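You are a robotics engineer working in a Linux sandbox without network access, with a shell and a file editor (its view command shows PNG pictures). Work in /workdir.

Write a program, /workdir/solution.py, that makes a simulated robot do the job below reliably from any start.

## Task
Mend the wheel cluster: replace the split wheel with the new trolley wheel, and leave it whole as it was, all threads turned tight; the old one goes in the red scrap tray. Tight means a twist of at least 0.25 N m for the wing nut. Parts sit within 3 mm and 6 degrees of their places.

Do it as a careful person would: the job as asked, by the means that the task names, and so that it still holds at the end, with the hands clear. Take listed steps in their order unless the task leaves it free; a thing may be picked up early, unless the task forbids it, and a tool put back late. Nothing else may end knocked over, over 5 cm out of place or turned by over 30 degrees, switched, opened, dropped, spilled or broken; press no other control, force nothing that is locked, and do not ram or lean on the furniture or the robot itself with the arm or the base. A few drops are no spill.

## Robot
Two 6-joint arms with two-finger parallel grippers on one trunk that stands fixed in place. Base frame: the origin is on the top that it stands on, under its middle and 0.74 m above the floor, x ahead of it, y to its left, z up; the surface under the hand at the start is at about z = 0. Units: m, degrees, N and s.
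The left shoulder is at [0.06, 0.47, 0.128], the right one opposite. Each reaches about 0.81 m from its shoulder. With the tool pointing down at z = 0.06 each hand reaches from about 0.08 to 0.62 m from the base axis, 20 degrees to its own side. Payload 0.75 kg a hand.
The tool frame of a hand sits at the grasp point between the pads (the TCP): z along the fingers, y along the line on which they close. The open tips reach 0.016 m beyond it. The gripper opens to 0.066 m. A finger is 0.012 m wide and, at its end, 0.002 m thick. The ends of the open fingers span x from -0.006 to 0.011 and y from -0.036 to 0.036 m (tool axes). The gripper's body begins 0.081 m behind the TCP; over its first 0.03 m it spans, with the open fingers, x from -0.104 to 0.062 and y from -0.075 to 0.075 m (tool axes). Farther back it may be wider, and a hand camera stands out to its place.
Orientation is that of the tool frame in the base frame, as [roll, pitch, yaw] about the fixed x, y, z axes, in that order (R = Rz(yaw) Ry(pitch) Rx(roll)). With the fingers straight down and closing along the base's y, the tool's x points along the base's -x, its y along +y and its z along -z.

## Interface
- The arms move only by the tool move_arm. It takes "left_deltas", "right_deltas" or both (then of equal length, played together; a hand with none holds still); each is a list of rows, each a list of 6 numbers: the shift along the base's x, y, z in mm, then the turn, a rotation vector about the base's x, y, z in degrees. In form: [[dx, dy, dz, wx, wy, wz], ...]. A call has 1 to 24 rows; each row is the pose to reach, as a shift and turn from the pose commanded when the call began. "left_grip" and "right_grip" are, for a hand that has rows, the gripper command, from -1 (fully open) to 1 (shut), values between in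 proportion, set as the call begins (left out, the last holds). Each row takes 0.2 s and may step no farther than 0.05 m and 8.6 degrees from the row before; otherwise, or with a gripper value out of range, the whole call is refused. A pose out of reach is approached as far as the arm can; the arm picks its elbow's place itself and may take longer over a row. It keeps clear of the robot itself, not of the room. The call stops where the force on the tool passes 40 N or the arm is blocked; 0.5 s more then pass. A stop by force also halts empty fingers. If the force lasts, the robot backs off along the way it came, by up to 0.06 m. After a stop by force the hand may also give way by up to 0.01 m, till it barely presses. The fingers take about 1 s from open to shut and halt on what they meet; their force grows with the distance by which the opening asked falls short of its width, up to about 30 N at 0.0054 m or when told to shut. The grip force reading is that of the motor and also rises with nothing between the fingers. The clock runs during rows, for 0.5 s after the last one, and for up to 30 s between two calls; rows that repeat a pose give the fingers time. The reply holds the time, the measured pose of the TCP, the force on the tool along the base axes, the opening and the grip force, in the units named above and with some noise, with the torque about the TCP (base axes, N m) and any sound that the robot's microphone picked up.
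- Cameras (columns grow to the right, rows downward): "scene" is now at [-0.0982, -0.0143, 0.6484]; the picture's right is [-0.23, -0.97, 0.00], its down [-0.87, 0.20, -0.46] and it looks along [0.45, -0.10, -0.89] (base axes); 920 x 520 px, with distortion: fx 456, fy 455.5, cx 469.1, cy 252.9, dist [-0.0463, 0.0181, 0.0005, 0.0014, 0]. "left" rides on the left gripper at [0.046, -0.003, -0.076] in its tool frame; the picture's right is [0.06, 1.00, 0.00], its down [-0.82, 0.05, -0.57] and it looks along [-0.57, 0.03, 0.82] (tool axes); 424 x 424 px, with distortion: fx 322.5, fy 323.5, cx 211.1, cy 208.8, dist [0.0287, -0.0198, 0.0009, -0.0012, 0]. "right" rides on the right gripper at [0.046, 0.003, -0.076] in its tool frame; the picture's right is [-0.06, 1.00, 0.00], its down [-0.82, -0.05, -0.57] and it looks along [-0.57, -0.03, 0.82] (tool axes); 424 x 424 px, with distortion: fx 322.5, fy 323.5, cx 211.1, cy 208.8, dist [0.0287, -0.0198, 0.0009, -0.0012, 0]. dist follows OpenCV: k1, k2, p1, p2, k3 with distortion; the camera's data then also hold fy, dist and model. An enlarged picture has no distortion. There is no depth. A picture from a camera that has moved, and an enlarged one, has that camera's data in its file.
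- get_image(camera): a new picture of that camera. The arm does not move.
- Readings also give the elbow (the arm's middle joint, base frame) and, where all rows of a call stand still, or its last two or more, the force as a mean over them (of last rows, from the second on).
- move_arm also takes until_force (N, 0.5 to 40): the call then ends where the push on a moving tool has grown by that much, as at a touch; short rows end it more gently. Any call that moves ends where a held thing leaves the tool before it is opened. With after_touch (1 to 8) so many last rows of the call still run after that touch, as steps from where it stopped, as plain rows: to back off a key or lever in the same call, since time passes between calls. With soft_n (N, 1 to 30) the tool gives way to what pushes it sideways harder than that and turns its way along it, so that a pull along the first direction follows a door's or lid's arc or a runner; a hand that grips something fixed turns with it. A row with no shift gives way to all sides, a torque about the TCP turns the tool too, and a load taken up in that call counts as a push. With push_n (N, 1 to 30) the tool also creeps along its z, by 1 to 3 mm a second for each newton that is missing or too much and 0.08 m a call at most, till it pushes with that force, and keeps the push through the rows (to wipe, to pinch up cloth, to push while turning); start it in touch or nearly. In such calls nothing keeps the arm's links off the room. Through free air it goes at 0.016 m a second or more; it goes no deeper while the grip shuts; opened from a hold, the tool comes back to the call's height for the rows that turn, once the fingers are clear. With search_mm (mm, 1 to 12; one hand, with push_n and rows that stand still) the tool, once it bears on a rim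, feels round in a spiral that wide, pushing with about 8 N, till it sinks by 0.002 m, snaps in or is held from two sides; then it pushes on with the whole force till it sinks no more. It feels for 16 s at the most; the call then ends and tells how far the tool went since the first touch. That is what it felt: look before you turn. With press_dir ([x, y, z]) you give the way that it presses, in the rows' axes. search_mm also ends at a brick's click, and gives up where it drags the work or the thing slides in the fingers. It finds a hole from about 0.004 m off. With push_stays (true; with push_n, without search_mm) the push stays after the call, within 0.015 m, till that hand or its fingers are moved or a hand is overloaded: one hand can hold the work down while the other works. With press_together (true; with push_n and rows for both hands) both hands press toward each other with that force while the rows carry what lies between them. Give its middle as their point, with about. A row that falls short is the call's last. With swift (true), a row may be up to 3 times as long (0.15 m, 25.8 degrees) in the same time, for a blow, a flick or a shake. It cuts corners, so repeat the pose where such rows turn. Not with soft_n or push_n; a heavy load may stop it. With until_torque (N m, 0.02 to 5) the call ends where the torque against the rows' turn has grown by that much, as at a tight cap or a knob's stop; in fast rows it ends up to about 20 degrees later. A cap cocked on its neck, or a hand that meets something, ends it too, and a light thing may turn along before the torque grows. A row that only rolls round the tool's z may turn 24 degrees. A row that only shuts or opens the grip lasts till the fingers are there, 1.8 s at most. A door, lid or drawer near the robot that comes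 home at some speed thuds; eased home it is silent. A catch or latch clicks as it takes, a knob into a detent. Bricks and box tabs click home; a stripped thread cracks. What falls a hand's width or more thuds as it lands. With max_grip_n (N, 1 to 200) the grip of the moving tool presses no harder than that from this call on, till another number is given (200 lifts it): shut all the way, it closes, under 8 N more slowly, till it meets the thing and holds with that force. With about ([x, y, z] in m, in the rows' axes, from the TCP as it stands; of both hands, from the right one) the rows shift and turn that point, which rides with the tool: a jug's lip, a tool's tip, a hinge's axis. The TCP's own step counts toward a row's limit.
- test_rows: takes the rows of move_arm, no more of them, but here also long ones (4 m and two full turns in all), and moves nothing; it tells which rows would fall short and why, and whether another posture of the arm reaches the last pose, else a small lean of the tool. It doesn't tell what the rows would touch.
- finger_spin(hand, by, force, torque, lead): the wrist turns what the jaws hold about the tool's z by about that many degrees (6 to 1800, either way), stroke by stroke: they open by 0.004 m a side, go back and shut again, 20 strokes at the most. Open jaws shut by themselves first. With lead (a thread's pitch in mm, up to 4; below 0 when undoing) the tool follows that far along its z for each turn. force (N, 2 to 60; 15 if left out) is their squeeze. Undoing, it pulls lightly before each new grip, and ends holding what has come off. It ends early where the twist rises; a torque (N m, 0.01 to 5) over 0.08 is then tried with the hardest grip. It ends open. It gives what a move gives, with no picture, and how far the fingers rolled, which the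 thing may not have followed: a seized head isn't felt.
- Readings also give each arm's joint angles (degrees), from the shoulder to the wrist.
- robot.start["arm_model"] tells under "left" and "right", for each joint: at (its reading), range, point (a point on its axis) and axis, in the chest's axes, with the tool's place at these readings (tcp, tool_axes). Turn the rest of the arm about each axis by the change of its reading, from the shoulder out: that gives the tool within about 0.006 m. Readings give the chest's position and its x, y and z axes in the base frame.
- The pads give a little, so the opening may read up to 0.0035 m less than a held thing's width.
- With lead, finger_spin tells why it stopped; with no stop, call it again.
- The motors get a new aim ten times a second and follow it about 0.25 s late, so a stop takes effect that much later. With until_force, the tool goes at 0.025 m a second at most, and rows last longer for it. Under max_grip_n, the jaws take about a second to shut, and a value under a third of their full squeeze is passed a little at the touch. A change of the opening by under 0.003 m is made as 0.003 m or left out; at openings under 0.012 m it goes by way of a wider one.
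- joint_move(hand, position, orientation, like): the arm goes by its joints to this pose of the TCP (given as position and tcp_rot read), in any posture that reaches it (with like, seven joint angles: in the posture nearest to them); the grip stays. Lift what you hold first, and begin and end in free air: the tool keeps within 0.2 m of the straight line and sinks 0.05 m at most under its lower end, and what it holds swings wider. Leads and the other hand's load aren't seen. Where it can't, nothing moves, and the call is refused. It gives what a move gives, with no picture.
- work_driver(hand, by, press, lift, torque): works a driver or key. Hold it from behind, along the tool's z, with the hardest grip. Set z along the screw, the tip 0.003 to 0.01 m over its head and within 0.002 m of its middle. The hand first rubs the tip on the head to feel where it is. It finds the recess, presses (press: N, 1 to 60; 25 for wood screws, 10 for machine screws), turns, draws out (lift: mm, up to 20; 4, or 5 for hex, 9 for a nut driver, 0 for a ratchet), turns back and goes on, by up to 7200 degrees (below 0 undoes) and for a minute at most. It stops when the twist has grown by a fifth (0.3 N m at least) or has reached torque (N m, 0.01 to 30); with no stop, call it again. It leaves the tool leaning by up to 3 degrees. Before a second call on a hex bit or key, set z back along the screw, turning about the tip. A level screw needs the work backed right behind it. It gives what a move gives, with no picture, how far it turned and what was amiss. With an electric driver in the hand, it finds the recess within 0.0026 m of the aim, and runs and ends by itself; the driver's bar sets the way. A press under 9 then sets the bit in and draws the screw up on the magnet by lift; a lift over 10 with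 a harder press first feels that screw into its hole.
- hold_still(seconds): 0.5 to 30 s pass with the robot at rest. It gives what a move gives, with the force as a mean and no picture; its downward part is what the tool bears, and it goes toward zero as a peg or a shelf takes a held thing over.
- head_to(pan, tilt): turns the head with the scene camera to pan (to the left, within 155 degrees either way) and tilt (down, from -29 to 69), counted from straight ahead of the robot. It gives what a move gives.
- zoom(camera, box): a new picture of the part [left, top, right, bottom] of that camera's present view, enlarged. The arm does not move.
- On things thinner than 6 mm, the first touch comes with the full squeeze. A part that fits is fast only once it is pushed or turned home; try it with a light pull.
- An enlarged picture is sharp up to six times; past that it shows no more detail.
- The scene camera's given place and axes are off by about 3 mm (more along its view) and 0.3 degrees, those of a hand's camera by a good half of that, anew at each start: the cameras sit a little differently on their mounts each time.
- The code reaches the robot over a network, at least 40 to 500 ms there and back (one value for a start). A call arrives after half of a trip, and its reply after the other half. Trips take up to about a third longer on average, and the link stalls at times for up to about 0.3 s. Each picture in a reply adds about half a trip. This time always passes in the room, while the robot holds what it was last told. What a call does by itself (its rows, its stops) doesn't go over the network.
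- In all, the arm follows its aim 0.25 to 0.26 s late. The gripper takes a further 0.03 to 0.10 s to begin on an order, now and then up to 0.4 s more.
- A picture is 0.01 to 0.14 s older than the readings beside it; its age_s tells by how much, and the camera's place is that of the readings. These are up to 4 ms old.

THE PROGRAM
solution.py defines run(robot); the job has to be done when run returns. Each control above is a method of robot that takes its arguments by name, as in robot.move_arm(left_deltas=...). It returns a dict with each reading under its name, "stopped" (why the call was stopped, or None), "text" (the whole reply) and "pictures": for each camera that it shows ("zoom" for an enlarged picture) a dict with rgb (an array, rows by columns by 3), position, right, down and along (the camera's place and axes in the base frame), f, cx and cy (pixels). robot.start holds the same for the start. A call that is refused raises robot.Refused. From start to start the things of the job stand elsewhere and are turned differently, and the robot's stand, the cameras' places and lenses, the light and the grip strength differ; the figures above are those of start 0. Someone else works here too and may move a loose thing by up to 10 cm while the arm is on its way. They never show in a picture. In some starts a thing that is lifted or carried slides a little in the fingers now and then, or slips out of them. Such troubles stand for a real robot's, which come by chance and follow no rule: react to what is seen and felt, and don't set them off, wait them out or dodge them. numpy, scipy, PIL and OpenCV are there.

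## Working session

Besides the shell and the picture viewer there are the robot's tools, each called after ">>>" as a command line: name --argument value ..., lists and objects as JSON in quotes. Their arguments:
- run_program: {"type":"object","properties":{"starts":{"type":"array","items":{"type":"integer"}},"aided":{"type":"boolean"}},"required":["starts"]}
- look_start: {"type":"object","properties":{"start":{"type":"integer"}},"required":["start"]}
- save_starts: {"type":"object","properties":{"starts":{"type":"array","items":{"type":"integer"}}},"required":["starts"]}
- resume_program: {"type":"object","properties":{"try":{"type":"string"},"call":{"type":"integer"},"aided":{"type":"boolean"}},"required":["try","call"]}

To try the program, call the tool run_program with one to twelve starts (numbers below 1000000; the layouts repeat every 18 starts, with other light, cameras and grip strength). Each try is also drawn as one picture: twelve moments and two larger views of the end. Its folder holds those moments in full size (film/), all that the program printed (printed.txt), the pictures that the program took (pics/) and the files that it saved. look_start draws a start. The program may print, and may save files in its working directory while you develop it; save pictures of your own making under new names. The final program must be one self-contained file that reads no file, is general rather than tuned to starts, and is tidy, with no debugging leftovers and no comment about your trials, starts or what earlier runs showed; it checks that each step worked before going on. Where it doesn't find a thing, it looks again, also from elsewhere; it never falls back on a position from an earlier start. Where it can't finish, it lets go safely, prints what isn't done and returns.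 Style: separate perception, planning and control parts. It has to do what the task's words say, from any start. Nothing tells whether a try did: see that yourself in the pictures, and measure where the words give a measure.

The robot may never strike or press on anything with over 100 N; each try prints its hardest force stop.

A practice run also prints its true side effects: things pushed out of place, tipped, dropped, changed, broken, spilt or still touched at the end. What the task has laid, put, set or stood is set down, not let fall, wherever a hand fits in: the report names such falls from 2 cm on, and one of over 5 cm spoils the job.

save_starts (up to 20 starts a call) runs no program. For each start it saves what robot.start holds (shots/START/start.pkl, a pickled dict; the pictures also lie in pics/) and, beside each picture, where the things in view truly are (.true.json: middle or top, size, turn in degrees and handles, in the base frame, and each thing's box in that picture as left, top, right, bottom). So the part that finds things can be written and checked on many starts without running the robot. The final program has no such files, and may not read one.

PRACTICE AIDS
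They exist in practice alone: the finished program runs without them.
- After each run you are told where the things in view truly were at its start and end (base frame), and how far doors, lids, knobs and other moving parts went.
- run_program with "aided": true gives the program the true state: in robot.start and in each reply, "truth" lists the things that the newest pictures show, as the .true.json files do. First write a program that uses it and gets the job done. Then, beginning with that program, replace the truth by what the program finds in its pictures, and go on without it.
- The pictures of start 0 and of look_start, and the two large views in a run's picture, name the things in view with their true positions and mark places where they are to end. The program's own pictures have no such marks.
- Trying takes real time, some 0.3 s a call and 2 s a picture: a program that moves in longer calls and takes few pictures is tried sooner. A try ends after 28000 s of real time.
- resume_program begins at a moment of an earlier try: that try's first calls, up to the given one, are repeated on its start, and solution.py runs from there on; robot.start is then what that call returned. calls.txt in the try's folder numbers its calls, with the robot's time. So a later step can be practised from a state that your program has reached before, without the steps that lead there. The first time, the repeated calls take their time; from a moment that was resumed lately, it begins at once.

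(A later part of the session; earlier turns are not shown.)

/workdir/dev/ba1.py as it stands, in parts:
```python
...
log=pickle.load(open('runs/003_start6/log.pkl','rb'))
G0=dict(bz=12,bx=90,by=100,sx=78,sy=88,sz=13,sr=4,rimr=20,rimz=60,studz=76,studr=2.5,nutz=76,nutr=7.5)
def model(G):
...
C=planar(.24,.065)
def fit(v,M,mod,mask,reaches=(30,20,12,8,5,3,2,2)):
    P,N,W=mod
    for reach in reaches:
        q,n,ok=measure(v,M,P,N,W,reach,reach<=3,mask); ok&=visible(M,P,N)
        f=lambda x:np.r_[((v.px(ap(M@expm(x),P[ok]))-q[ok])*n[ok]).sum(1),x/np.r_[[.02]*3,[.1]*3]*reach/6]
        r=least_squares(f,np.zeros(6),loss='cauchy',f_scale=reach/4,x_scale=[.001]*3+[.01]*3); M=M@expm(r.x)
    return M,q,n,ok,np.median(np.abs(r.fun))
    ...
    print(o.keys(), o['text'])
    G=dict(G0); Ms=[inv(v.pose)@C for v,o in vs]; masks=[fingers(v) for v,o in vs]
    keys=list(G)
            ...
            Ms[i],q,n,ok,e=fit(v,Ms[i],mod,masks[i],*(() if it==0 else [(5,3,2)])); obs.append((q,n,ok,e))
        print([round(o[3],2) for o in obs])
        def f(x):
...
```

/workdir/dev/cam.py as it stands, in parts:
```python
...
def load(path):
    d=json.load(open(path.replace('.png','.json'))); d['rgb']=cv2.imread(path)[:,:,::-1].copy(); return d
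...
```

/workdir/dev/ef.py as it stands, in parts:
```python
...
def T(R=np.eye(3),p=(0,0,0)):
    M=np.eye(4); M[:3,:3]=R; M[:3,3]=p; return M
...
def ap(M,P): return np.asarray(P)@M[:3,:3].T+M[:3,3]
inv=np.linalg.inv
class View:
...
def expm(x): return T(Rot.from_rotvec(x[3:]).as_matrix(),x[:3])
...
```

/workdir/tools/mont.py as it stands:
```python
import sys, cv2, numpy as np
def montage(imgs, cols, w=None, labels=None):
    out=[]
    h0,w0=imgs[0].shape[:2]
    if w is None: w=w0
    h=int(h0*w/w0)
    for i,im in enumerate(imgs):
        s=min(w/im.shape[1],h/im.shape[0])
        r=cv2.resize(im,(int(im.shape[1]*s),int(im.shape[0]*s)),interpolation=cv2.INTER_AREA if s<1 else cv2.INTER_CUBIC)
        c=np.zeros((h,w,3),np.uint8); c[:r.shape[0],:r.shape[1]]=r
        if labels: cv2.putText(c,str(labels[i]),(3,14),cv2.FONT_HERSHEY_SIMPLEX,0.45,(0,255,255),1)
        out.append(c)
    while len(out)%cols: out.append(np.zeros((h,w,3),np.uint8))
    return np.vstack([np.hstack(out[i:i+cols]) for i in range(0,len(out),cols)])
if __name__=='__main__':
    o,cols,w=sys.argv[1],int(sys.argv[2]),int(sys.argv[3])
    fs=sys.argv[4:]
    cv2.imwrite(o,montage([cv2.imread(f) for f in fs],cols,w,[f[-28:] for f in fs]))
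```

View /workdir/view/a.png

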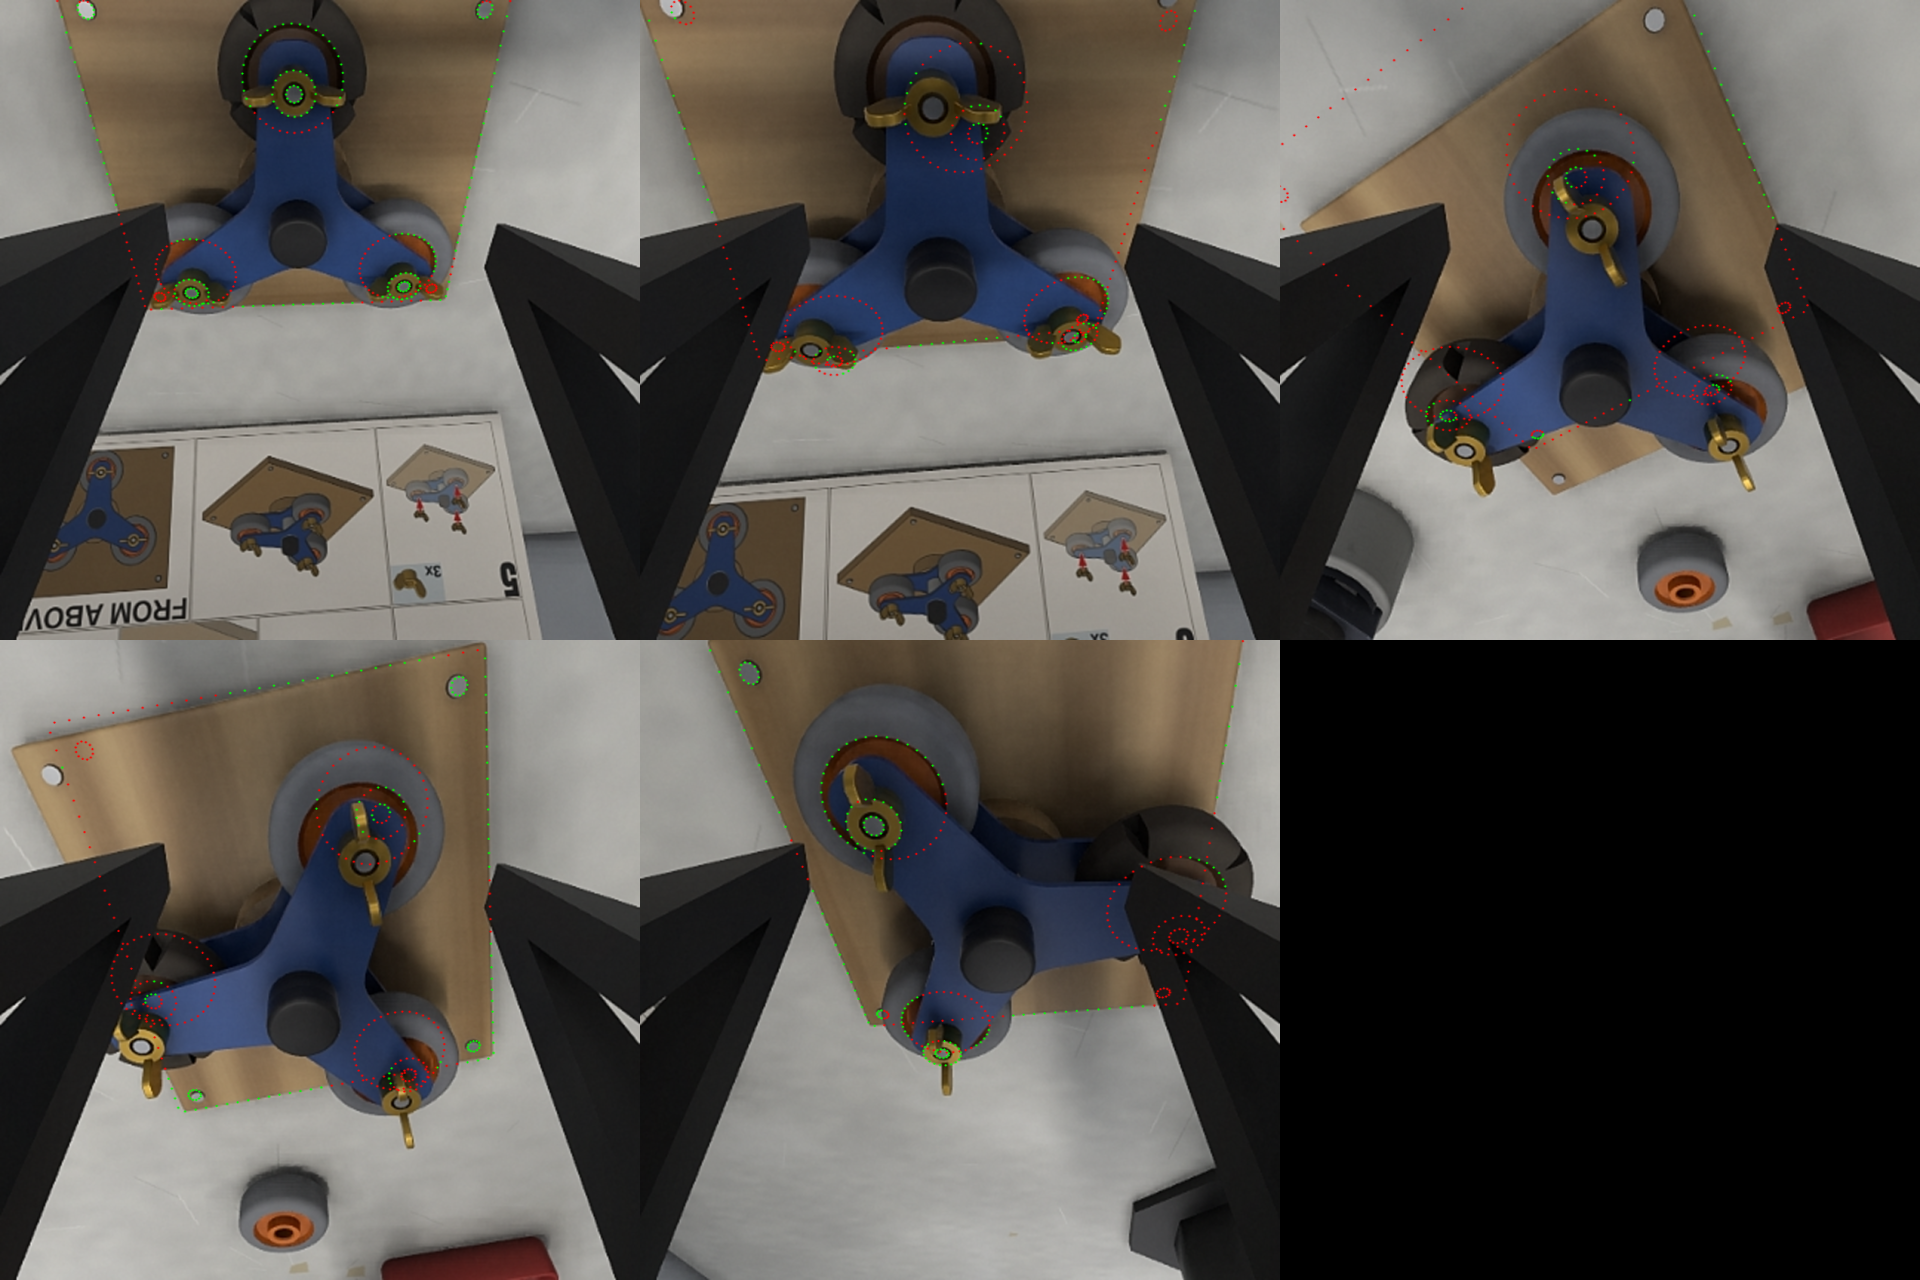

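```bash
cd /workdir; python3 - <<'E'
s=open('dev/ba1.py').read()
s=s.replace("""Ms=[inv(v.pose)@C for v,o in vs]""","""Ms=[inv(T(p=o['left_position'])@T(Rot.from_rotvec([3.9,-4,-3.8],degrees=True).as_matrix(),[.007,.003,-.003])@inv(T(p=o['left_position']))@v.pose)@C for v,o in vs]""").replace("(30,20,12,8,5,3,2,2)","(12,8,5,3,2,2)").replace("sz=13,sr=4,rimr=20,rimz=60,studz=76,studr=2.5,nutz=76,nutr=7.5","sz=14.5,sr=3.4,rimr=20,rimz=59.5,studz=76,studr=3,nutz=76,nutr=8").replace("print([round(o[3],2)","print([round(float(o[3]),2)")
open('dev/ba1.py','w').write(s)
E
time python3 dev/ba1.py
cat > dev/kin.py <<'E'
import numpy as np
from ef import T,ap,inv,Rot
class Kin:
    def __init__(s,start,h):
        m=start['arm_model'][h]; k=[i for i,r in enumerate(m['range']) if r[0]<r[1]]; s.k=k
        ch=T(np.array(start['chest axes']).T,start['chest position'])
        s.at=np.array(m['at'])[k]; s.pt=ap(ch,np.array(m['point'])[k]); a=np.array(m['axis'])[k]@ch[:3,:3].T; s.ax=a/np.linalg.norm(a,axis=1,keepdims=True)
        u,_,vt=np.linalg.svd(np.array(m['tool_axes']).T); s.tool=ch@T(u@vt,m['tcp']); s.rng=np.array(m['range'])[k]
    def fk(s,q):
        M=np.eye(4); A=[];P=[]
        for i in range(6):
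            A.append(M[:3,:3]@s.ax[i]);P.append(ap(M,s.pt[i]))
            R=Rot.from_rotvec(s.ax[i]*(q[i]-s.at[i]),degrees=True).as_matrix(); M=M@T(R,s.pt[i]-R@s.pt[i])
        M=M@s.tool; A=np.array(A);P=np.array(P)
        return M,np.vstack([np.cross(A,M[:3,3]-P).T,A.T])
    def ik(s,M,q):
        q=np.array(q,float)
        for i in range(20):
            F,J=s.fk(q); e=diff(M,F); q+=np.degrees(np.linalg.solve(J.T@J+1e-6*np.eye(6),J.T@e))
        return q
def diff(A,B): return np.r_[A[:3,3]-B[:3,3],Rot.from_matrix(A[:3,:3]@B[:3,:3].T).as_rotvec()]
def rpose(o,h): return T(Rot.from_euler('xyz',o[h+'_tcp_rot'],degrees=True).as_matrix(),o[h+'_position'])
E
cat > dev/an1.py <<'E'
import sys; sys.path.insert(0,'/workdir/dev')
from kin import *
import pickle
np.set_printoptions(precision=2,suppress=True,linewidth=190)
log=pickle.load(open('runs/003_start6/log.pkl','rb')); st=log[0][2]; K=Kin(st,'left')
cmd=rpose(st,'left'); qp=np.array(st['left_joint angles'])[K.k]
for n,k,o in log[1:]:
    if 'left_deltas' in k:
        d=np.array(k['left_deltas'][-1]); cmd=T(Rot.from_rotvec(d[3:],degrees=True).as_matrix()@cmd[:3,:3],cmd[:3,3]+d[:3]/1000)
    elif n!='hold_still': continue
    q=np.array(o['left_joint angles'])[K.k]; F,J=K.fk(q); q2=K.ik(rpose(o,'left'),q)
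    tau=J.T@np.r_[o['left_contact_force'],o['left_moment']]
    print(diff(rpose(o,'left'),F)[:3]*1000,'dq',q2-qp,'cmd-q',K.ik(cmd,q)-q2,'tau',tau); qp=q2
cal=pickle.load(open('dev/cal003.pkl','rb'))
from scipy.optimize import least_squares
from ef import expm
def f(x):
    out=[]
    for q,tool,cam,true,F,Mo in cal:
        q=K.ik(tool,np.array(q)[K.k]); mount=inv(tool)@cam
        e=diff(true,K.fk(q+x[:6]+x[12]*np.array([0,np.sin(np.radians(q[1])),0,0,0,0]))[0]@mount@expm(x[6:12]/1000)); out.append(np.r_[e[:3]*1000,np.degrees(e[3:])*2])
    return np.array(out)
r=least_squares(lambda x:np.r_[f(x).ravel(),x[:6]*.1,x[6:9]*.2,x[9:12]*.2,x[12]*.01],np.zeros(13))
print(r.x); print(f(r.x)/[1,1,1,2,2,2])
E
python3 dev/an1.py
```

```text
dict_keys(['stopped', 'text', 'taken', 'truth', 'pictures']) taken
[0.13, 0.14, 0.13, 0.13, 0.12, 0.12, 0.14, 0.15, 0.14, 0.12, 0.12, 0.14, 0.13, 0.13]
{'bz': 12.0, 'bx': 89.97, 'by': 99.99, 'sx': 78.0, 'sy': 88.03, 'sz': 14.82, 'sr': 3.37, 'rimr': 19.94, 'rimz': 59.36, 'studz': 76.33, 'studr': 2.94, 'nutz': 76.2, 'nutr': 8.04}
[0.11, 0.11, 0.08, 0.09, 0.08, 0.1, 0.11, 0.11, 0.11, 0.09, 0.11, 0.1, 0.09, 0.11]
{'bz': 12.0, 'bx': 89.96, 'by': 99.99, 'sx': 78.0, 'sy': 88.02, 'sz': 14.83, 'sr': 3.37, 'rimr': 19.93, 'rimz': 59.35, 'studz': 76.32, 'studr': 2.95, 'nutz': 76.19, 'nutr': 8.04}
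[0.11, 0.11, 0.09, 0.1, 0.09, 0.1, 0.11, 0.11, 0.11, 0.08, 0.11, 0.1, 0.09, 0.11]
{'bz': 12.0, 'bx': 89.96, 'by': 99.99, 'sx': 78.0, 'sy': 88.02, 'sz': 14.83, 'sr': 3.37, 'rimr': 19.93, 'rimz': 59.35, 'studz': 76.32, 'studr': 2.94, 'nutz': 76.19, 'nutr': 8.04}
[0.11, 0.11, 0.09, 0.09, 0.08, 0.09, 0.11, 0.11, 0.11, 0.08, 0.11, 0.1, 0.09, 0.11]
{'bz': 12.0, 'bx': 89.97, 'by': 99.99, 'sx': 78.0, 'sy': 88.02, 'sz': 14.83, 'sr': 3.37, 'rimr': 19.93, 'rimz': 59.35, 'studz': 76.33, 'studr': 2.95, 'nutz': 76.2, 'nutr': 8.05}
[74.8 11.9  0.  80.  -0.2 88.  74.8] [ 8.07  2.03 -2.89] [ 3.66 -4.32 -3.29]
[73.5 12.4  0.  87.8  0.1 79.3 73.5] [ 7.8   2.25 -2.78] [ 3.77 -4.17 -4.  ]
[73.5 15.3  0.  91.8 -0.1 72.8 73.5] [ 7.46  2.41 -2.72] [ 3.69 -4.09 -4.55]
[73.4 13.6  0.  87.  -0.1 79.5 73.3] [ 7.53  2.46 -3.  ] [ 3.73 -4.15 -4.05]
[69.7  7.8  0.  97.1  0.2 75.2 29.3] [ 6.62  4.03 -2.78] [ 3.96 -3.93 -4.4 ]
[ 63.4   7.2   0.   97.9   0.4  75.1 -16.7] [ 5.34  6.12 -2.57] [ 4.35 -3.61 -4.43]
[ 59.   11.6   0.   92.    0.1  76.6 -61.1] [ 5.43  7.14 -2.06] [ 4.54 -3.37 -4.26]
[  58.3   19.7    0.    80.1    0.    80.3 -101.9] [ 5.8   6.78 -1.93] [ 4.57 -3.36 -3.95]
[  60.9   27.     0.    68.5    0.    84.7 -139.3] [ 6.88  6.14 -2.32] [ 4.35 -3.54 -3.54]
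[ 61.6   8.7   0.   96.   -0.2  75.1 -38.4] [ 5.28  6.61 -2.62] [ 4.45 -3.54 -4.37]
[74.  13.8  0.  87.7 -0.3 77.8 74.3] [ 7.46  2.2  -2.6 ] [ 3.7  -4.19 -4.1 ]
[ 73.2  22.    0.   76.5   0.   81.6 113.4] [ 8.38  1.74 -2.85] [ 3.7  -4.16 -3.85]
[ 69.9  28.9   0.   65.5  -0.2  85.9 150.2] [ 8.25  2.65 -2.69] [ 3.83 -3.99 -3.45]
[ 66.5  29.8   0.   63.5  -0.2  86.2 175. ] [ 8.23  3.6  -2.37] [ 4.05 -3.85 -3.34]
[ 0.06  0.17 -0.29] dq [ 13.71 -12.63  36.09  -0.15 -23.17  13.87] cmd-q [-0.03 -0.92  0.05  0.19 -0.21 -0.03] tau [-0.33 -0.38 -3.55 -0.13 -2.41 -0.03]
[-0.37 -0.17 -0.16] dq [ 0.01 -0.88  0.05  0.02 -0.4   0.01] cmd-q [-0.06 -0.94 -0.01  0.36  0.02 -0.07] tau [-0.07 -0.35 -3.78 -0.03 -2.57 -0.01]
[ 0.24  0.24 -0.43] dq [-1.04 -0.06  7.69  0.19 -8.63 -1.06] cmd-q [-0.38  0.53 -0.19  0.37 -0.13 -0.44] tau [ 0.45 -1.05 -2.74  0.2  -1.33  0.02]
[ 0.27 -0.1   0.09] dq [-0.3   0.6  -0.    0.03  0.03 -0.31] cmd-q [-0.37  1.58 -0.63  0.31 -0.23 -0.42] tau [ 0.33 -0.53  0.58  0.17  0.88  0.01]
[ 0.33  0.07 -0.01] dq [-0.01  2.48  3.95  0.   -6.43  0.08] cmd-q [-0.35  1.86 -0.65  0.27  0.01 -0.52] tau [ 0.14 -1.36 -1.42  0.05 -0.21  0.02]
[0.15 0.05 0.25] dq [ 0.03  0.35  0.12 -0.22 -0.12 -0.  ] cmd-q [-0.36  1.68 -0.58  0.44  0.27 -0.58] tau [-0.1  -1.3  -0.95  0.04 -0.14  0.03]
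[ 0.48 -0.    0.25] dq [-0.05  0.04  0.25  0.01  0.03 -0.05] cmd-q [-0.33  1.45 -0.73  0.59  0.5  -0.6 ] tau [ 0.05 -1.02 -1.29  0.03 -0.5   0.03]
[ 0.12 -0.15  0.05] dq [ 0.05 -0.01  0.05  0.2   0.01  0.09] cmd-q [-0.36  1.23 -0.94  0.55  0.71 -0.71] tau [-0.11 -0.84 -0.99 -0.09 -0.44  0.01]
[-0.24  0.03  0.03] dq [-0.07  0.01 -0.01  0.22  0.69 -0.14] cmd-q [-0.31  1.   -1.14  0.29  0.23 -0.68] tau [0.23 0.8  1.93 0.09 0.83 0.04]
[-0.25 -0.04 -0.26] dq [-0.02 -0.02 -0.01 -0.24 -0.24 -0.15] cmd-q [-0.24  0.8  -1.34  0.27  0.   -0.51] tau [-0.35  1.31  1.91 -0.07  0.92  0.01]
[-0.25 -0.1   0.14] dq [ 0.    0.05 -0.16 -0.    0.1  -0.1 ] cmd-q [-0.24  0.74 -1.18  0.28 -0.1  -0.41] tau [-0.25  0.98  1.8  -0.05  0.97  0.03]
[0.04 0.05 0.06] dq [-0.02 -0.45 -4.41  0.05  5.4   0.07] cmd-q [-0.16 -0.63 -1.39  0.2   0.31 -0.18] tau [-0.09  2.58  1.73 -0.02 -0.21  0.03]
[-0.45  0.13  0.08] dq [ 0.1  -1.36 -0.42 -0.29  0.65  0.16] cmd-q [-0.17 -0.62 -1.24  0.42  0.1  -0.14] tau [-0.03  1.59  0.33 -0.06 -0.57 -0.01]
[0.16 0.   0.12] dq [ -4.46  -5.1    7.95   2.37  -2.77 -44.68] cmd-q [ 0.16 -0.75  0.13 -0.61 -0.44  0.2 ] tau [-0.02 -0.36 -3.51  0.1  -2.12  0.06]
[ 0.09 -0.2   0.09] dq [ 0.68 -0.6   2.   -2.03 -1.45  0.53] cmd-q [ 0.34 -0.65  0.08 -0.77 -0.51  0.81] tau [-0.07 -0.25 -3.5  -0.02 -2.16  0.01]
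[ 0.06 -0.26  0.18] dq [ -6.34  -0.57   0.87   1.31   0.09 -45.98] cmd-q [ 0.35 -1.    0.51 -1.22 -1.22  0.64] tau [ 0.28  0.32 -2.16  0.25 -1.68  0.04]
[-0.11  0.23 -0.33] dq [ 0.   -0.03  0.01 -1.02 -0.17 -0.04] cmd-q [ 0.85 -1.18  0.77 -1.71 -1.52  1.27] tau [ 0.11 -0.   -3.19  0.14 -2.01  0.03]
[ 0.01 -0.22  0.37] dq [ -4.56   2.75  -5.37   0.76   1.46 -44.72] cmd-q [ 0.37  0.16  0.64 -1.05 -2.43  0.55] tau [0.3  1.26 3.77 0.09 1.89 0.03]
[ 0.47 -0.25  0.53] dq [ 0.2   1.63 -0.67 -1.2   0.03  0.46] cmd-q [ 0.61  0.26  0.54 -1.12 -2.49  0.82] tau [-0.29  0.71  3.32 -0.13  2.05 -0.02]
[0.31 0.15 0.23] dq [ -0.74   7.88 -11.41   0.86   3.5  -40.78] cmd-q [ 0.1  -0.07  0.88 -0.6  -2.88  0.02] tau [0.29 1.03 3.87 0.08 2.36 0.03]
[ 0.41  0.26 -0.03] dq [-0.    0.21 -0.37 -0.94  0.17 -0.04] cmd-q [ 0.24 -0.37  1.27 -0.59 -3.06  0.27] tau [0.21 0.95 2.9  0.11 1.61 0.01]
[-0.2  -0.1  -0.18] dq [  2.26   7.21 -11.49   0.37   4.39 -37.48] cmd-q [ 0.02 -0.56  1.61  0.55 -3.35 -0.35] tau [-0.3   1.33  4.11 -0.14  2.62  0.04]
[-0.34 -0.48 -0.25] dq [ 0.43  0.14 -0.16 -0.28 -0.01  0.06] cmd-q [ 0.01 -0.86  2.03  0.48 -3.68 -0.15] tau [-0.14  0.67  2.56  0.    1.89 -0.01]
[ 0.29  0.15 -0.19] dq [  0.89 -15.68  25.48  -1.21  -7.39 101.2 ] cmd-q [ 0.84 -1.6   1.19 -1.49 -2.07  1.33] tau [ 0.14 -0.2  -3.49  0.02 -2.21 -0.05]
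[0.26 0.27 0.08] dq [-0.26 -2.66  2.03  0.91 -2.11 -0.29] cmd-q [ 0.44 -1.51  1.02 -1.27 -1.84  0.93] tau [ 0.48  0.07 -2.97  0.22 -2.07  0.02]
[-0.01  0.08  0.45] dq [ 12.45   4.81  -8.55  -1.71   5.41 112.66] cmd-q [ 0.06  1.62 -1.58  0.29  0.46  0.22] tau [-0.23  0.74  3.41 -0.08  1.96 -0.01]
[0.46 0.03 0.34] dq [-0.1   0.29  0.2   1.7  -2.71 -0.03] cmd-q [-0.39  1.67 -0.5   0.61  0.04 -0.61] tau [ 0.34 -1.47 -1.51  0.12 -0.18 -0.  ]
[ 0.24  0.42 -0.58] dq [-0.78  7.87 -9.43  0.5   2.93 38.13] cmd-q [-0.6   1.38 -1.46  1.06 -0.02 -0.17] tau [ 0.51  1.39  3.95  0.13  2.46 -0.04]
[ 0.15 -0.3   0.07] dq [ 0.03  0.31 -1.69 -0.18  0.69  1.06] cmd-q [-0.61  1.2  -1.2   1.06 -0.12 -0.47] tau [ 0.19  1.51  4.25  0.12  2.44 -0.03]
[-0.34 -0.25  0.54] dq [ -3.05   6.87 -10.93  -0.39   4.29  36.88] cmd-q [-0.64  0.36 -0.08  1.14 -1.26 -0.64] tau [ 0.1   2.18  4.82  0.1   2.93 -0.02]
[ 0.08 -0.07  0.02] dq [-0.21  0.04 -0.07  0.09  0.08 -0.11] cmd-q [-0.66 -0.13  0.59  1.44 -1.72 -0.98] tau [0.44 0.29 1.61 0.12 1.25 0.01]
[-0.11 -0.19  0.32] dq [-3.42  0.89 -1.94  0.1   0.33 24.78] cmd-q [-0.35  0.15  0.44  0.89 -1.94  0.88] tau [ 0.17  1.7   4.4  -0.04  2.87 -0.08]
[ 0.24  0.26 -0.11] dq [-0.06  0.02 -0.06 -0.    0.04  0.04] cmd-q [-0.29  0.8  -0.34  1.02 -1.42  2.34] tau [ 0.4   0.76  3.27  0.13  2.39 -0.02]
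[ 1.2   1.53 -0.52 -5.25  1.33 -1.88 -1.83  1.89 -3.8   0.9   1.41  1.07 -0.63]
[[ 0.24  0.83 -0.15  0.03  0.1  -0.06]
 [ 0.43  0.2   0.02  0.06  0.1  -0.01]
 [ 0.69 -0.05 -0.04  0.05  0.04  0.05]
 [ 0.23  0.47 -0.29  0.03  0.1  -0.03]
 [ 0.04  0.52 -0.35 -0.04  0.05  0.01]
 [-0.75  0.39 -0.24 -0.02 -0.03  0.02]
 [-0.55 -0.05  0.31 -0.01 -0.04  0.03]
 [-0.54 -0.85  0.66  0.09 -0.03  0.01]
 [-0.17 -0.69  0.31  0.11  0.01  0.03]
 [-0.75  0.19 -0.39 -0.01 -0.05  0.02]
 [ 0.31  0.2   0.16  0.03  0.1  -0.01]
 [ 0.64 -0.56 -0.02  0.12  0.07 -0.02]
 [ 0.37 -0.89 -0.08  0.13  0.08  0.  ]
 [ 0.48 -1.24  0.25  0.15  0.05  0.02]]
real	0m5.331s
user	0m6.700s
sys	0m0.244s
```

```bash
cd /workdir; cat > dev/an2.py <<'E'
import sys; sys.path.insert(0,'/workdir/dev')
from kin import *
import pickle
np.set_printoptions(precision=2,suppress=True,linewidth=190)
log=pickle.load(open('runs/003_start6/log.pkl','rb')); st=log[0][2]; K=Kin(st,'left')
print(st['left_position'],st['left_tcp_rot'],st['left_contact_force'],st['left_moment'])
cmd=rpose(st,'left'); cmd[:3,:3]=np.diag([-1,1,-1]); cmd[2,3]+=0.003; qp=np.array(st['left_joint angles'])[K.k]
for n,k,o in log[1:]:
    if 'left_deltas' in k:
        d=np.array(k['left_deltas'][-1]); cmd=T(Rot.from_rotvec(d[3:],degrees=True).as_matrix()@cmd[:3,:3],cmd[:3,3]+d[:3]/1000)
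    elif n!='hold_still': continue
    q=np.array(o['left_joint angles'])[K.k]; F,J=K.fk(q); q2=K.ik(rpose(o,'left'),q)
    w=-F[:3,2]*0.2; Jw=J[:3]+np.cross(J[3:].T,w).T
    tau=Jw.T@o['left_contact_force']; tm=J[3:].T@o['left_moment']
    print('dq',q2-qp,'cmd-q',K.ik(cmd,q)-q2,'tau',tau[:3],tm[3:]); qp=q2
for s in range(18):
    d=pickle.load(open(f'shots/{s}/start.pkl','rb')); print(d['left_tcp_rot'],d['right_tcp_rot'],d['left_contact_force'],d['right_contact_force'])
E
python3 dev/an2.py
```

```text
[0.2826, 0.0671, 0.2794] [179.3, -0.4, 179.9] [-0.4, 0.0, 1.0] [-0.03, 0.0, 0.01]
dq [ 13.71 -12.63  36.09  -0.15 -23.17  13.87] cmd-q [ 0.07 -1.49  0.27 -0.01 -0.65  0.17] tau [-0.37  2.03 -1.14] [ 0.05  0.13 -0.03]
dq [ 0.01 -0.88  0.05  0.02 -0.4   0.01] cmd-q [ 0.04 -1.5   0.19  0.15 -0.41  0.14] tau [-0.09  2.22 -1.21] [ 0.01  0.18 -0.01]
dq [-1.04 -0.06  7.69  0.19 -8.63 -1.06] cmd-q [-0.29 -0.08  0.1   0.18 -0.6  -0.21] tau [ 0.47  0.28 -1.4 ] [-0.03  0.18  0.02]
dq [-0.3   0.6  -0.    0.03  0.03 -0.31] cmd-q [-0.28  0.95 -0.3   0.13 -0.71 -0.2 ] tau [ 0.34 -1.41 -0.3 ] [0.02 0.23 0.01]
dq [-0.01  2.48  3.95  0.   -6.43  0.08] cmd-q [-0.27  1.19 -0.25  0.08 -0.5  -0.28] tau [ 0.16 -1.15 -1.2 ] [-0.03  0.19  0.02]
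dq [ 0.03  0.35  0.12 -0.22 -0.12 -0.  ] cmd-q [-0.28  1.01 -0.18  0.25 -0.24 -0.34] tau [-0.07 -1.16 -0.82] [ 0.07 -0.11  0.03]
dq [-0.05  0.04  0.25  0.01  0.03 -0.05] cmd-q [-0.25  0.78 -0.33  0.41 -0.01 -0.36] tau [ 0.08 -0.51 -0.78] [-0.   -0.1   0.03]
dq [ 0.05 -0.01  0.05  0.2   0.01  0.09] cmd-q [-0.27  0.56 -0.55  0.37  0.2  -0.47] tau [-0.1  -0.39 -0.55] [-0.05 -0.18  0.01]
dq [-0.07  0.01 -0.01  0.22  0.69 -0.14] cmd-q [-0.23  0.33 -0.76  0.11 -0.27 -0.44] tau [ 0.27 -0.03  1.1 ] [-0.03 -0.2   0.04]
dq [-0.02 -0.02 -0.01 -0.24 -0.24 -0.15] cmd-q [-0.16  0.13 -0.95  0.09 -0.51 -0.27] tau [-0.34  0.39  0.99] [0.08 0.24 0.01]
dq [ 0.    0.05 -0.16 -0.    0.1  -0.1 ] cmd-q [-0.16  0.08 -0.8   0.09 -0.61 -0.17] tau [-0.22  0.02  0.83] [0.05 0.21 0.03]
dq [-0.02 -0.45 -4.41  0.05  5.4   0.07] cmd-q [-0.07 -1.25 -1.07  0.02 -0.18  0.05] tau [-0.07  2.79  1.94] [ 0.01 -0.22  0.03]
dq [ 0.1  -1.36 -0.42 -0.29  0.65  0.16] cmd-q [-0.09 -1.22 -0.93  0.23 -0.38  0.09] tau [-0.04  2.16  0.91] [-0.04 -0.   -0.01]
dq [ -4.46  -5.1    7.95   2.37  -2.77 -44.68] cmd-q [-0.06 -1.31  0.31 -0.17 -0.74 -0.01] tau [ 0.11  1.76 -1.4 ] [0.01 0.21 0.06]
dq [ 0.68 -0.6   2.   -2.03 -1.45  0.53] cmd-q [ 0.13 -1.22  0.27 -0.34 -0.82  0.59] tau [-0.05  1.91 -1.34] [0.01 0.19 0.01]
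dq [ -6.34  -0.57   0.87   1.31   0.09 -45.98] cmd-q [-0.06 -1.25  0.26 -0.4  -0.9   0.11] tau [ 0.37  2.   -0.48] [ 0.06 -0.01  0.04]
dq [ 0.   -0.03  0.01 -1.02 -0.17 -0.04] cmd-q [ 0.44 -1.44  0.52 -0.87 -1.21  0.72] tau [ 0.16  2.01 -1.17] [0.05 0.25 0.03]
dq [ -4.56   2.75  -5.37   0.76   1.46 -44.72] cmd-q [ 0.03  0.3  -0.14 -0.32 -1.36  0.12] tau [ 0.29 -0.63  1.88] [-0.02 -0.2   0.04]
dq [ 0.2   1.63 -0.67 -1.2   0.03  0.46] cmd-q [ 0.27  0.39 -0.24 -0.39 -1.43  0.39] tau [-0.32 -1.34  1.26] [ 0.02  0.05 -0.02]
dq [ -0.74   7.88 -11.41   0.86   3.5  -40.78] cmd-q [-0.01  0.35 -0.36 -0.34 -1.29 -0.04] tau [ 0.28 -1.33  1.51] [-0.03 -0.14  0.03]
dq [-0.    0.21 -0.37 -0.94  0.17 -0.04] cmd-q [ 0.13  0.05  0.03 -0.33 -1.48  0.2 ] tau [ 0.22 -0.66  1.29] [ 0.02 -0.21  0.01]
dq [  2.26   7.21 -11.49   0.37   4.39 -37.48] cmd-q [ 0.14 -0.05  0.19  0.26 -1.68 -0.08] tau [-0.27 -1.3   1.49] [-0.03 -0.25  0.04]
dq [ 0.43  0.14 -0.16 -0.28 -0.01  0.06] cmd-q [ 0.12 -0.36  0.62  0.2  -2.01  0.11] tau [-0.15 -1.22  0.67] [ 0.06  0.09 -0.01]
dq [  0.89 -15.68  25.48  -1.21  -7.39 101.2 ] cmd-q [ 0.45 -1.68  0.68 -0.66 -1.4   0.8 ] tau [ 0.04  2.01 -1.27] [ 0.02  0.19 -0.06]
dq [-0.26 -2.66  2.03  0.91 -2.11 -0.29] cmd-q [ 0.03 -1.58  0.5  -0.42 -1.15  0.37] tau [ 0.49  2.15 -0.9 ] [-0.02  0.07  0.02]
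dq [ 12.45   4.81  -8.55  -1.71   5.41 112.66] cmd-q [ 0.15  0.99 -1.25  0.09 -0.02  0.43] tau [-0.18 -1.22  1.45] [-0.03 -0.21 -0.01]
dq [-0.1   0.29  0.2   1.7  -2.71 -0.03] cmd-q [-0.3   1.03 -0.15  0.42 -0.46 -0.38] tau [ 0.34 -1.29 -1.33] [-0.03  0.24 -0.  ]
dq [-0.78  7.87 -9.43  0.5   2.93 38.13] cmd-q [-0.33  0.93 -1.34  0.41 -0.2   0.31] tau [ 0.46 -1.07  1.49] [-0.06  0.09 -0.04]
dq [ 0.03  0.31 -1.69 -0.18  0.69  1.06] cmd-q [-0.34  0.76 -1.09  0.41 -0.28  0.01] tau [ 0.16 -0.93  1.81] [ 0.05 -0.23 -0.03]
dq [ -3.05   6.87 -10.93  -0.39   4.29  36.88] cmd-q [-0.32  0.3  -0.56  0.33 -0.73 -0.13] tau [ 0.1  -0.75  1.89] [ 0.05 -0.18 -0.02]
dq [-0.21  0.04 -0.07  0.09  0.08 -0.11] cmd-q [-0.33 -0.2   0.12  0.63 -1.2  -0.47] tau [ 0.46 -0.96  0.35] [-0.07  0.02  0.01]
dq [-3.42  0.89 -1.94  0.1   0.33 24.78] cmd-q [-0.06  0.39 -0.55  0.15 -0.84  1.34] tau [ 0.1  -1.17  1.53] [-0.08 -0.21 -0.08]
dq [-0.06  0.02 -0.06 -0.    0.04  0.04] cmd-q [-0.01  1.07 -1.37  0.29 -0.29  2.79] tau [ 0.39 -1.63  0.88] [-0.03 -0.16 -0.02]
[179.3, -0.5, 179.9] [-179.7, -0.4, -179.9] [-0.1, 1.3, -0.5] [-0.2, -0.1, -0.5]
[179.4, -0.5, -180.0] [-179.6, -0.3, -180.0] [-0.3, 0.1, -0.5] [0.5, -0.6, -0.5]
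[179.4, -0.5, -180.0] [-179.5, -0.4, -179.8] [1.2, -1.0, 0.4] [-0.1, -0.9, -0.1]
[179.3, -0.4, 180.0] [-179.5, -0.5, -180.0] [1.3, -1.2, 0.9] [-0.2, -0.2, -0.3]
[179.4, -0.4, -180.0] [-179.5, -0.4, 180.0] [0.3, 0.7, -0.1] [0.0, -0.3, -0.2]
[179.3, -0.5, 179.9] [-179.5, -0.5, -179.9] [1.2, -1.4, 1.0] [-0.3, -0.6, 0.3]
[179.3, -0.4, 179.9] [-179.4, -0.5, -180.0] [-0.4, 0.0, 1.0] [1.0, -0.3, -0.3]
[179.4, -0.4, 179.9] [-179.6, -0.3, 180.0] [0.4, 0.1, 1.1] [-0.7, -0.2, -0.3]
[179.6, -0.4, -180.0] [-179.4, -0.5, -179.9] [0.0, 0.8, 0.0] [-0.2, 0.2, 0.4]
[179.3, -0.4, -180.0] [-179.5, -0.3, -179.9] [-0.1, 0.2, -1.0] [0.5, 0.5, 0.3]
[179.5, -0.5, -180.0] [-179.3, -0.4, -179.9] [-0.3, -0.9, 0.0] [-0.3, 0.1, 0.7]
[179.3, -0.3, 179.9] [-179.7, -0.4, 179.7] [0.4, -2.1, 0.4] [0.2, -0.1, -0.5]
[179.4, -0.5, 179.9] [-179.5, -0.3, 179.9] [-1.4, 0.5, -0.3] [0.3, -0.1, -0.6]
[179.4, -0.4, 179.9] [-179.6, -0.6, -179.9] [0.5, 1.1, -0.2] [0.1, 0.3, 0.6]
[179.4, -0.5, 180.0] [-179.6, -0.4, -179.9] [0.8, 0.0, 0.6] [1.2, -0.6, 0.1]
[179.5, -0.3, 179.9] [-179.3, -0.4, -180.0] [0.6, 0.2, -0.1] [-0.8, -0.5, -0.2]
[179.5, -0.4, 179.9] [-179.3, -0.4, 180.0] [-0.2, -0.1, 1.2] [-0.1, -0.4, -0.1]
[179.3, -0.3, 179.9] [-179.5, -0.3, 180.0] [-0.5, 0.9, 0.2] [0.3, -0.5, -0.3]
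```

```bash
cd /workdir; python3 - <<'E'
import cv2,numpy as np
out=[]
for f in ['shots/6/pics/000_right.png','runs/003_start6/pics/016_left.png']:
    a=cv2.imread(f); a=(255*(a/255.)**0.55).astype(np.uint8)
    out.append(cv2.resize(a,None,fx=2.3,fy=2.3,interpolation=cv2.INTER_CUBIC))
cv2.imwrite('view/a.png',np.hstack(out))
E
python3 - <<'E'
import pickle,numpy as np,sys
sys.path.insert(0,'dev')
from kin import *
from ef import View
np.set_printoptions(precision=2,suppress=True,linewidth=190)
for s in range(0,18,3):
    d=pickle.load(open(f'shots/{s}/start.pkl','rb'))
    for h in ('left','right'):
        v=View(d['pictures'][h]); M=inv(rpose(d,h))@v.pose; print(s,h,M[:3,3]*1000,Rot.from_matrix(M[:3,:3]).as_euler('xyz',degrees=True),v.f,v.c,d[h+'_opening'])
E
```

```text
0 left [ 47.26  -2.66 -75.83] [-35.13   0.03  86.55] [322.5 323.5] [211.1 208.8] 0.066
0 right [ 46.62   2.09 -75.39] [-35.09   0.05  93.38] [322.5 323.5] [211.1 208.8] 0.066
3 left [ 45.93  -2.08 -75.71] [-35.12  -0.    86.6 ] [322.5 323.5] [211.1 208.8] 0.066
3 right [ 47.16   3.45 -75.02] [-35.11  -0.02  93.41] [322.5 323.5] [211.1 208.8] 0.066
6 left [ 45.32  -2.55 -75.92] [-35.07   0.04  86.51] [322.5 323.5] [211.1 208.8] 0.066
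6 right [ 46.66   3.51 -75.34] [-35.02  -0.    93.34] [322.5 323.5] [211.1 208.8] 0.066
9 left [ 45.43  -1.77 -75.81] [-35.11  -0.04  86.53] [322.5 323.5] [211.1 208.8] 0.0659
9 right [ 46.79   3.62 -75.19] [-35.18  -0.02  93.35] [322.5 323.5] [211.1 208.8] 0.0659
12 left [ 47.55  -3.89 -75.53] [-35.05  -0.    86.45] [322.5 323.5] [211.1 208.8] 0.0661
12 right [ 45.7    1.77 -74.98] [-35.06  -0.05  93.3 ] [322.5 323.5] [211.1 208.8] 0.0661
15 left [ 47.19  -2.52 -75.98] [-35.07   0.16  86.62] [322.5 323.5] [211.1 208.8] 0.066
15 right [ 46.83   2.48 -75.11] [-35.1    0.15  93.51] [322.5 323.5] [211.1 208.8] 0.066
```

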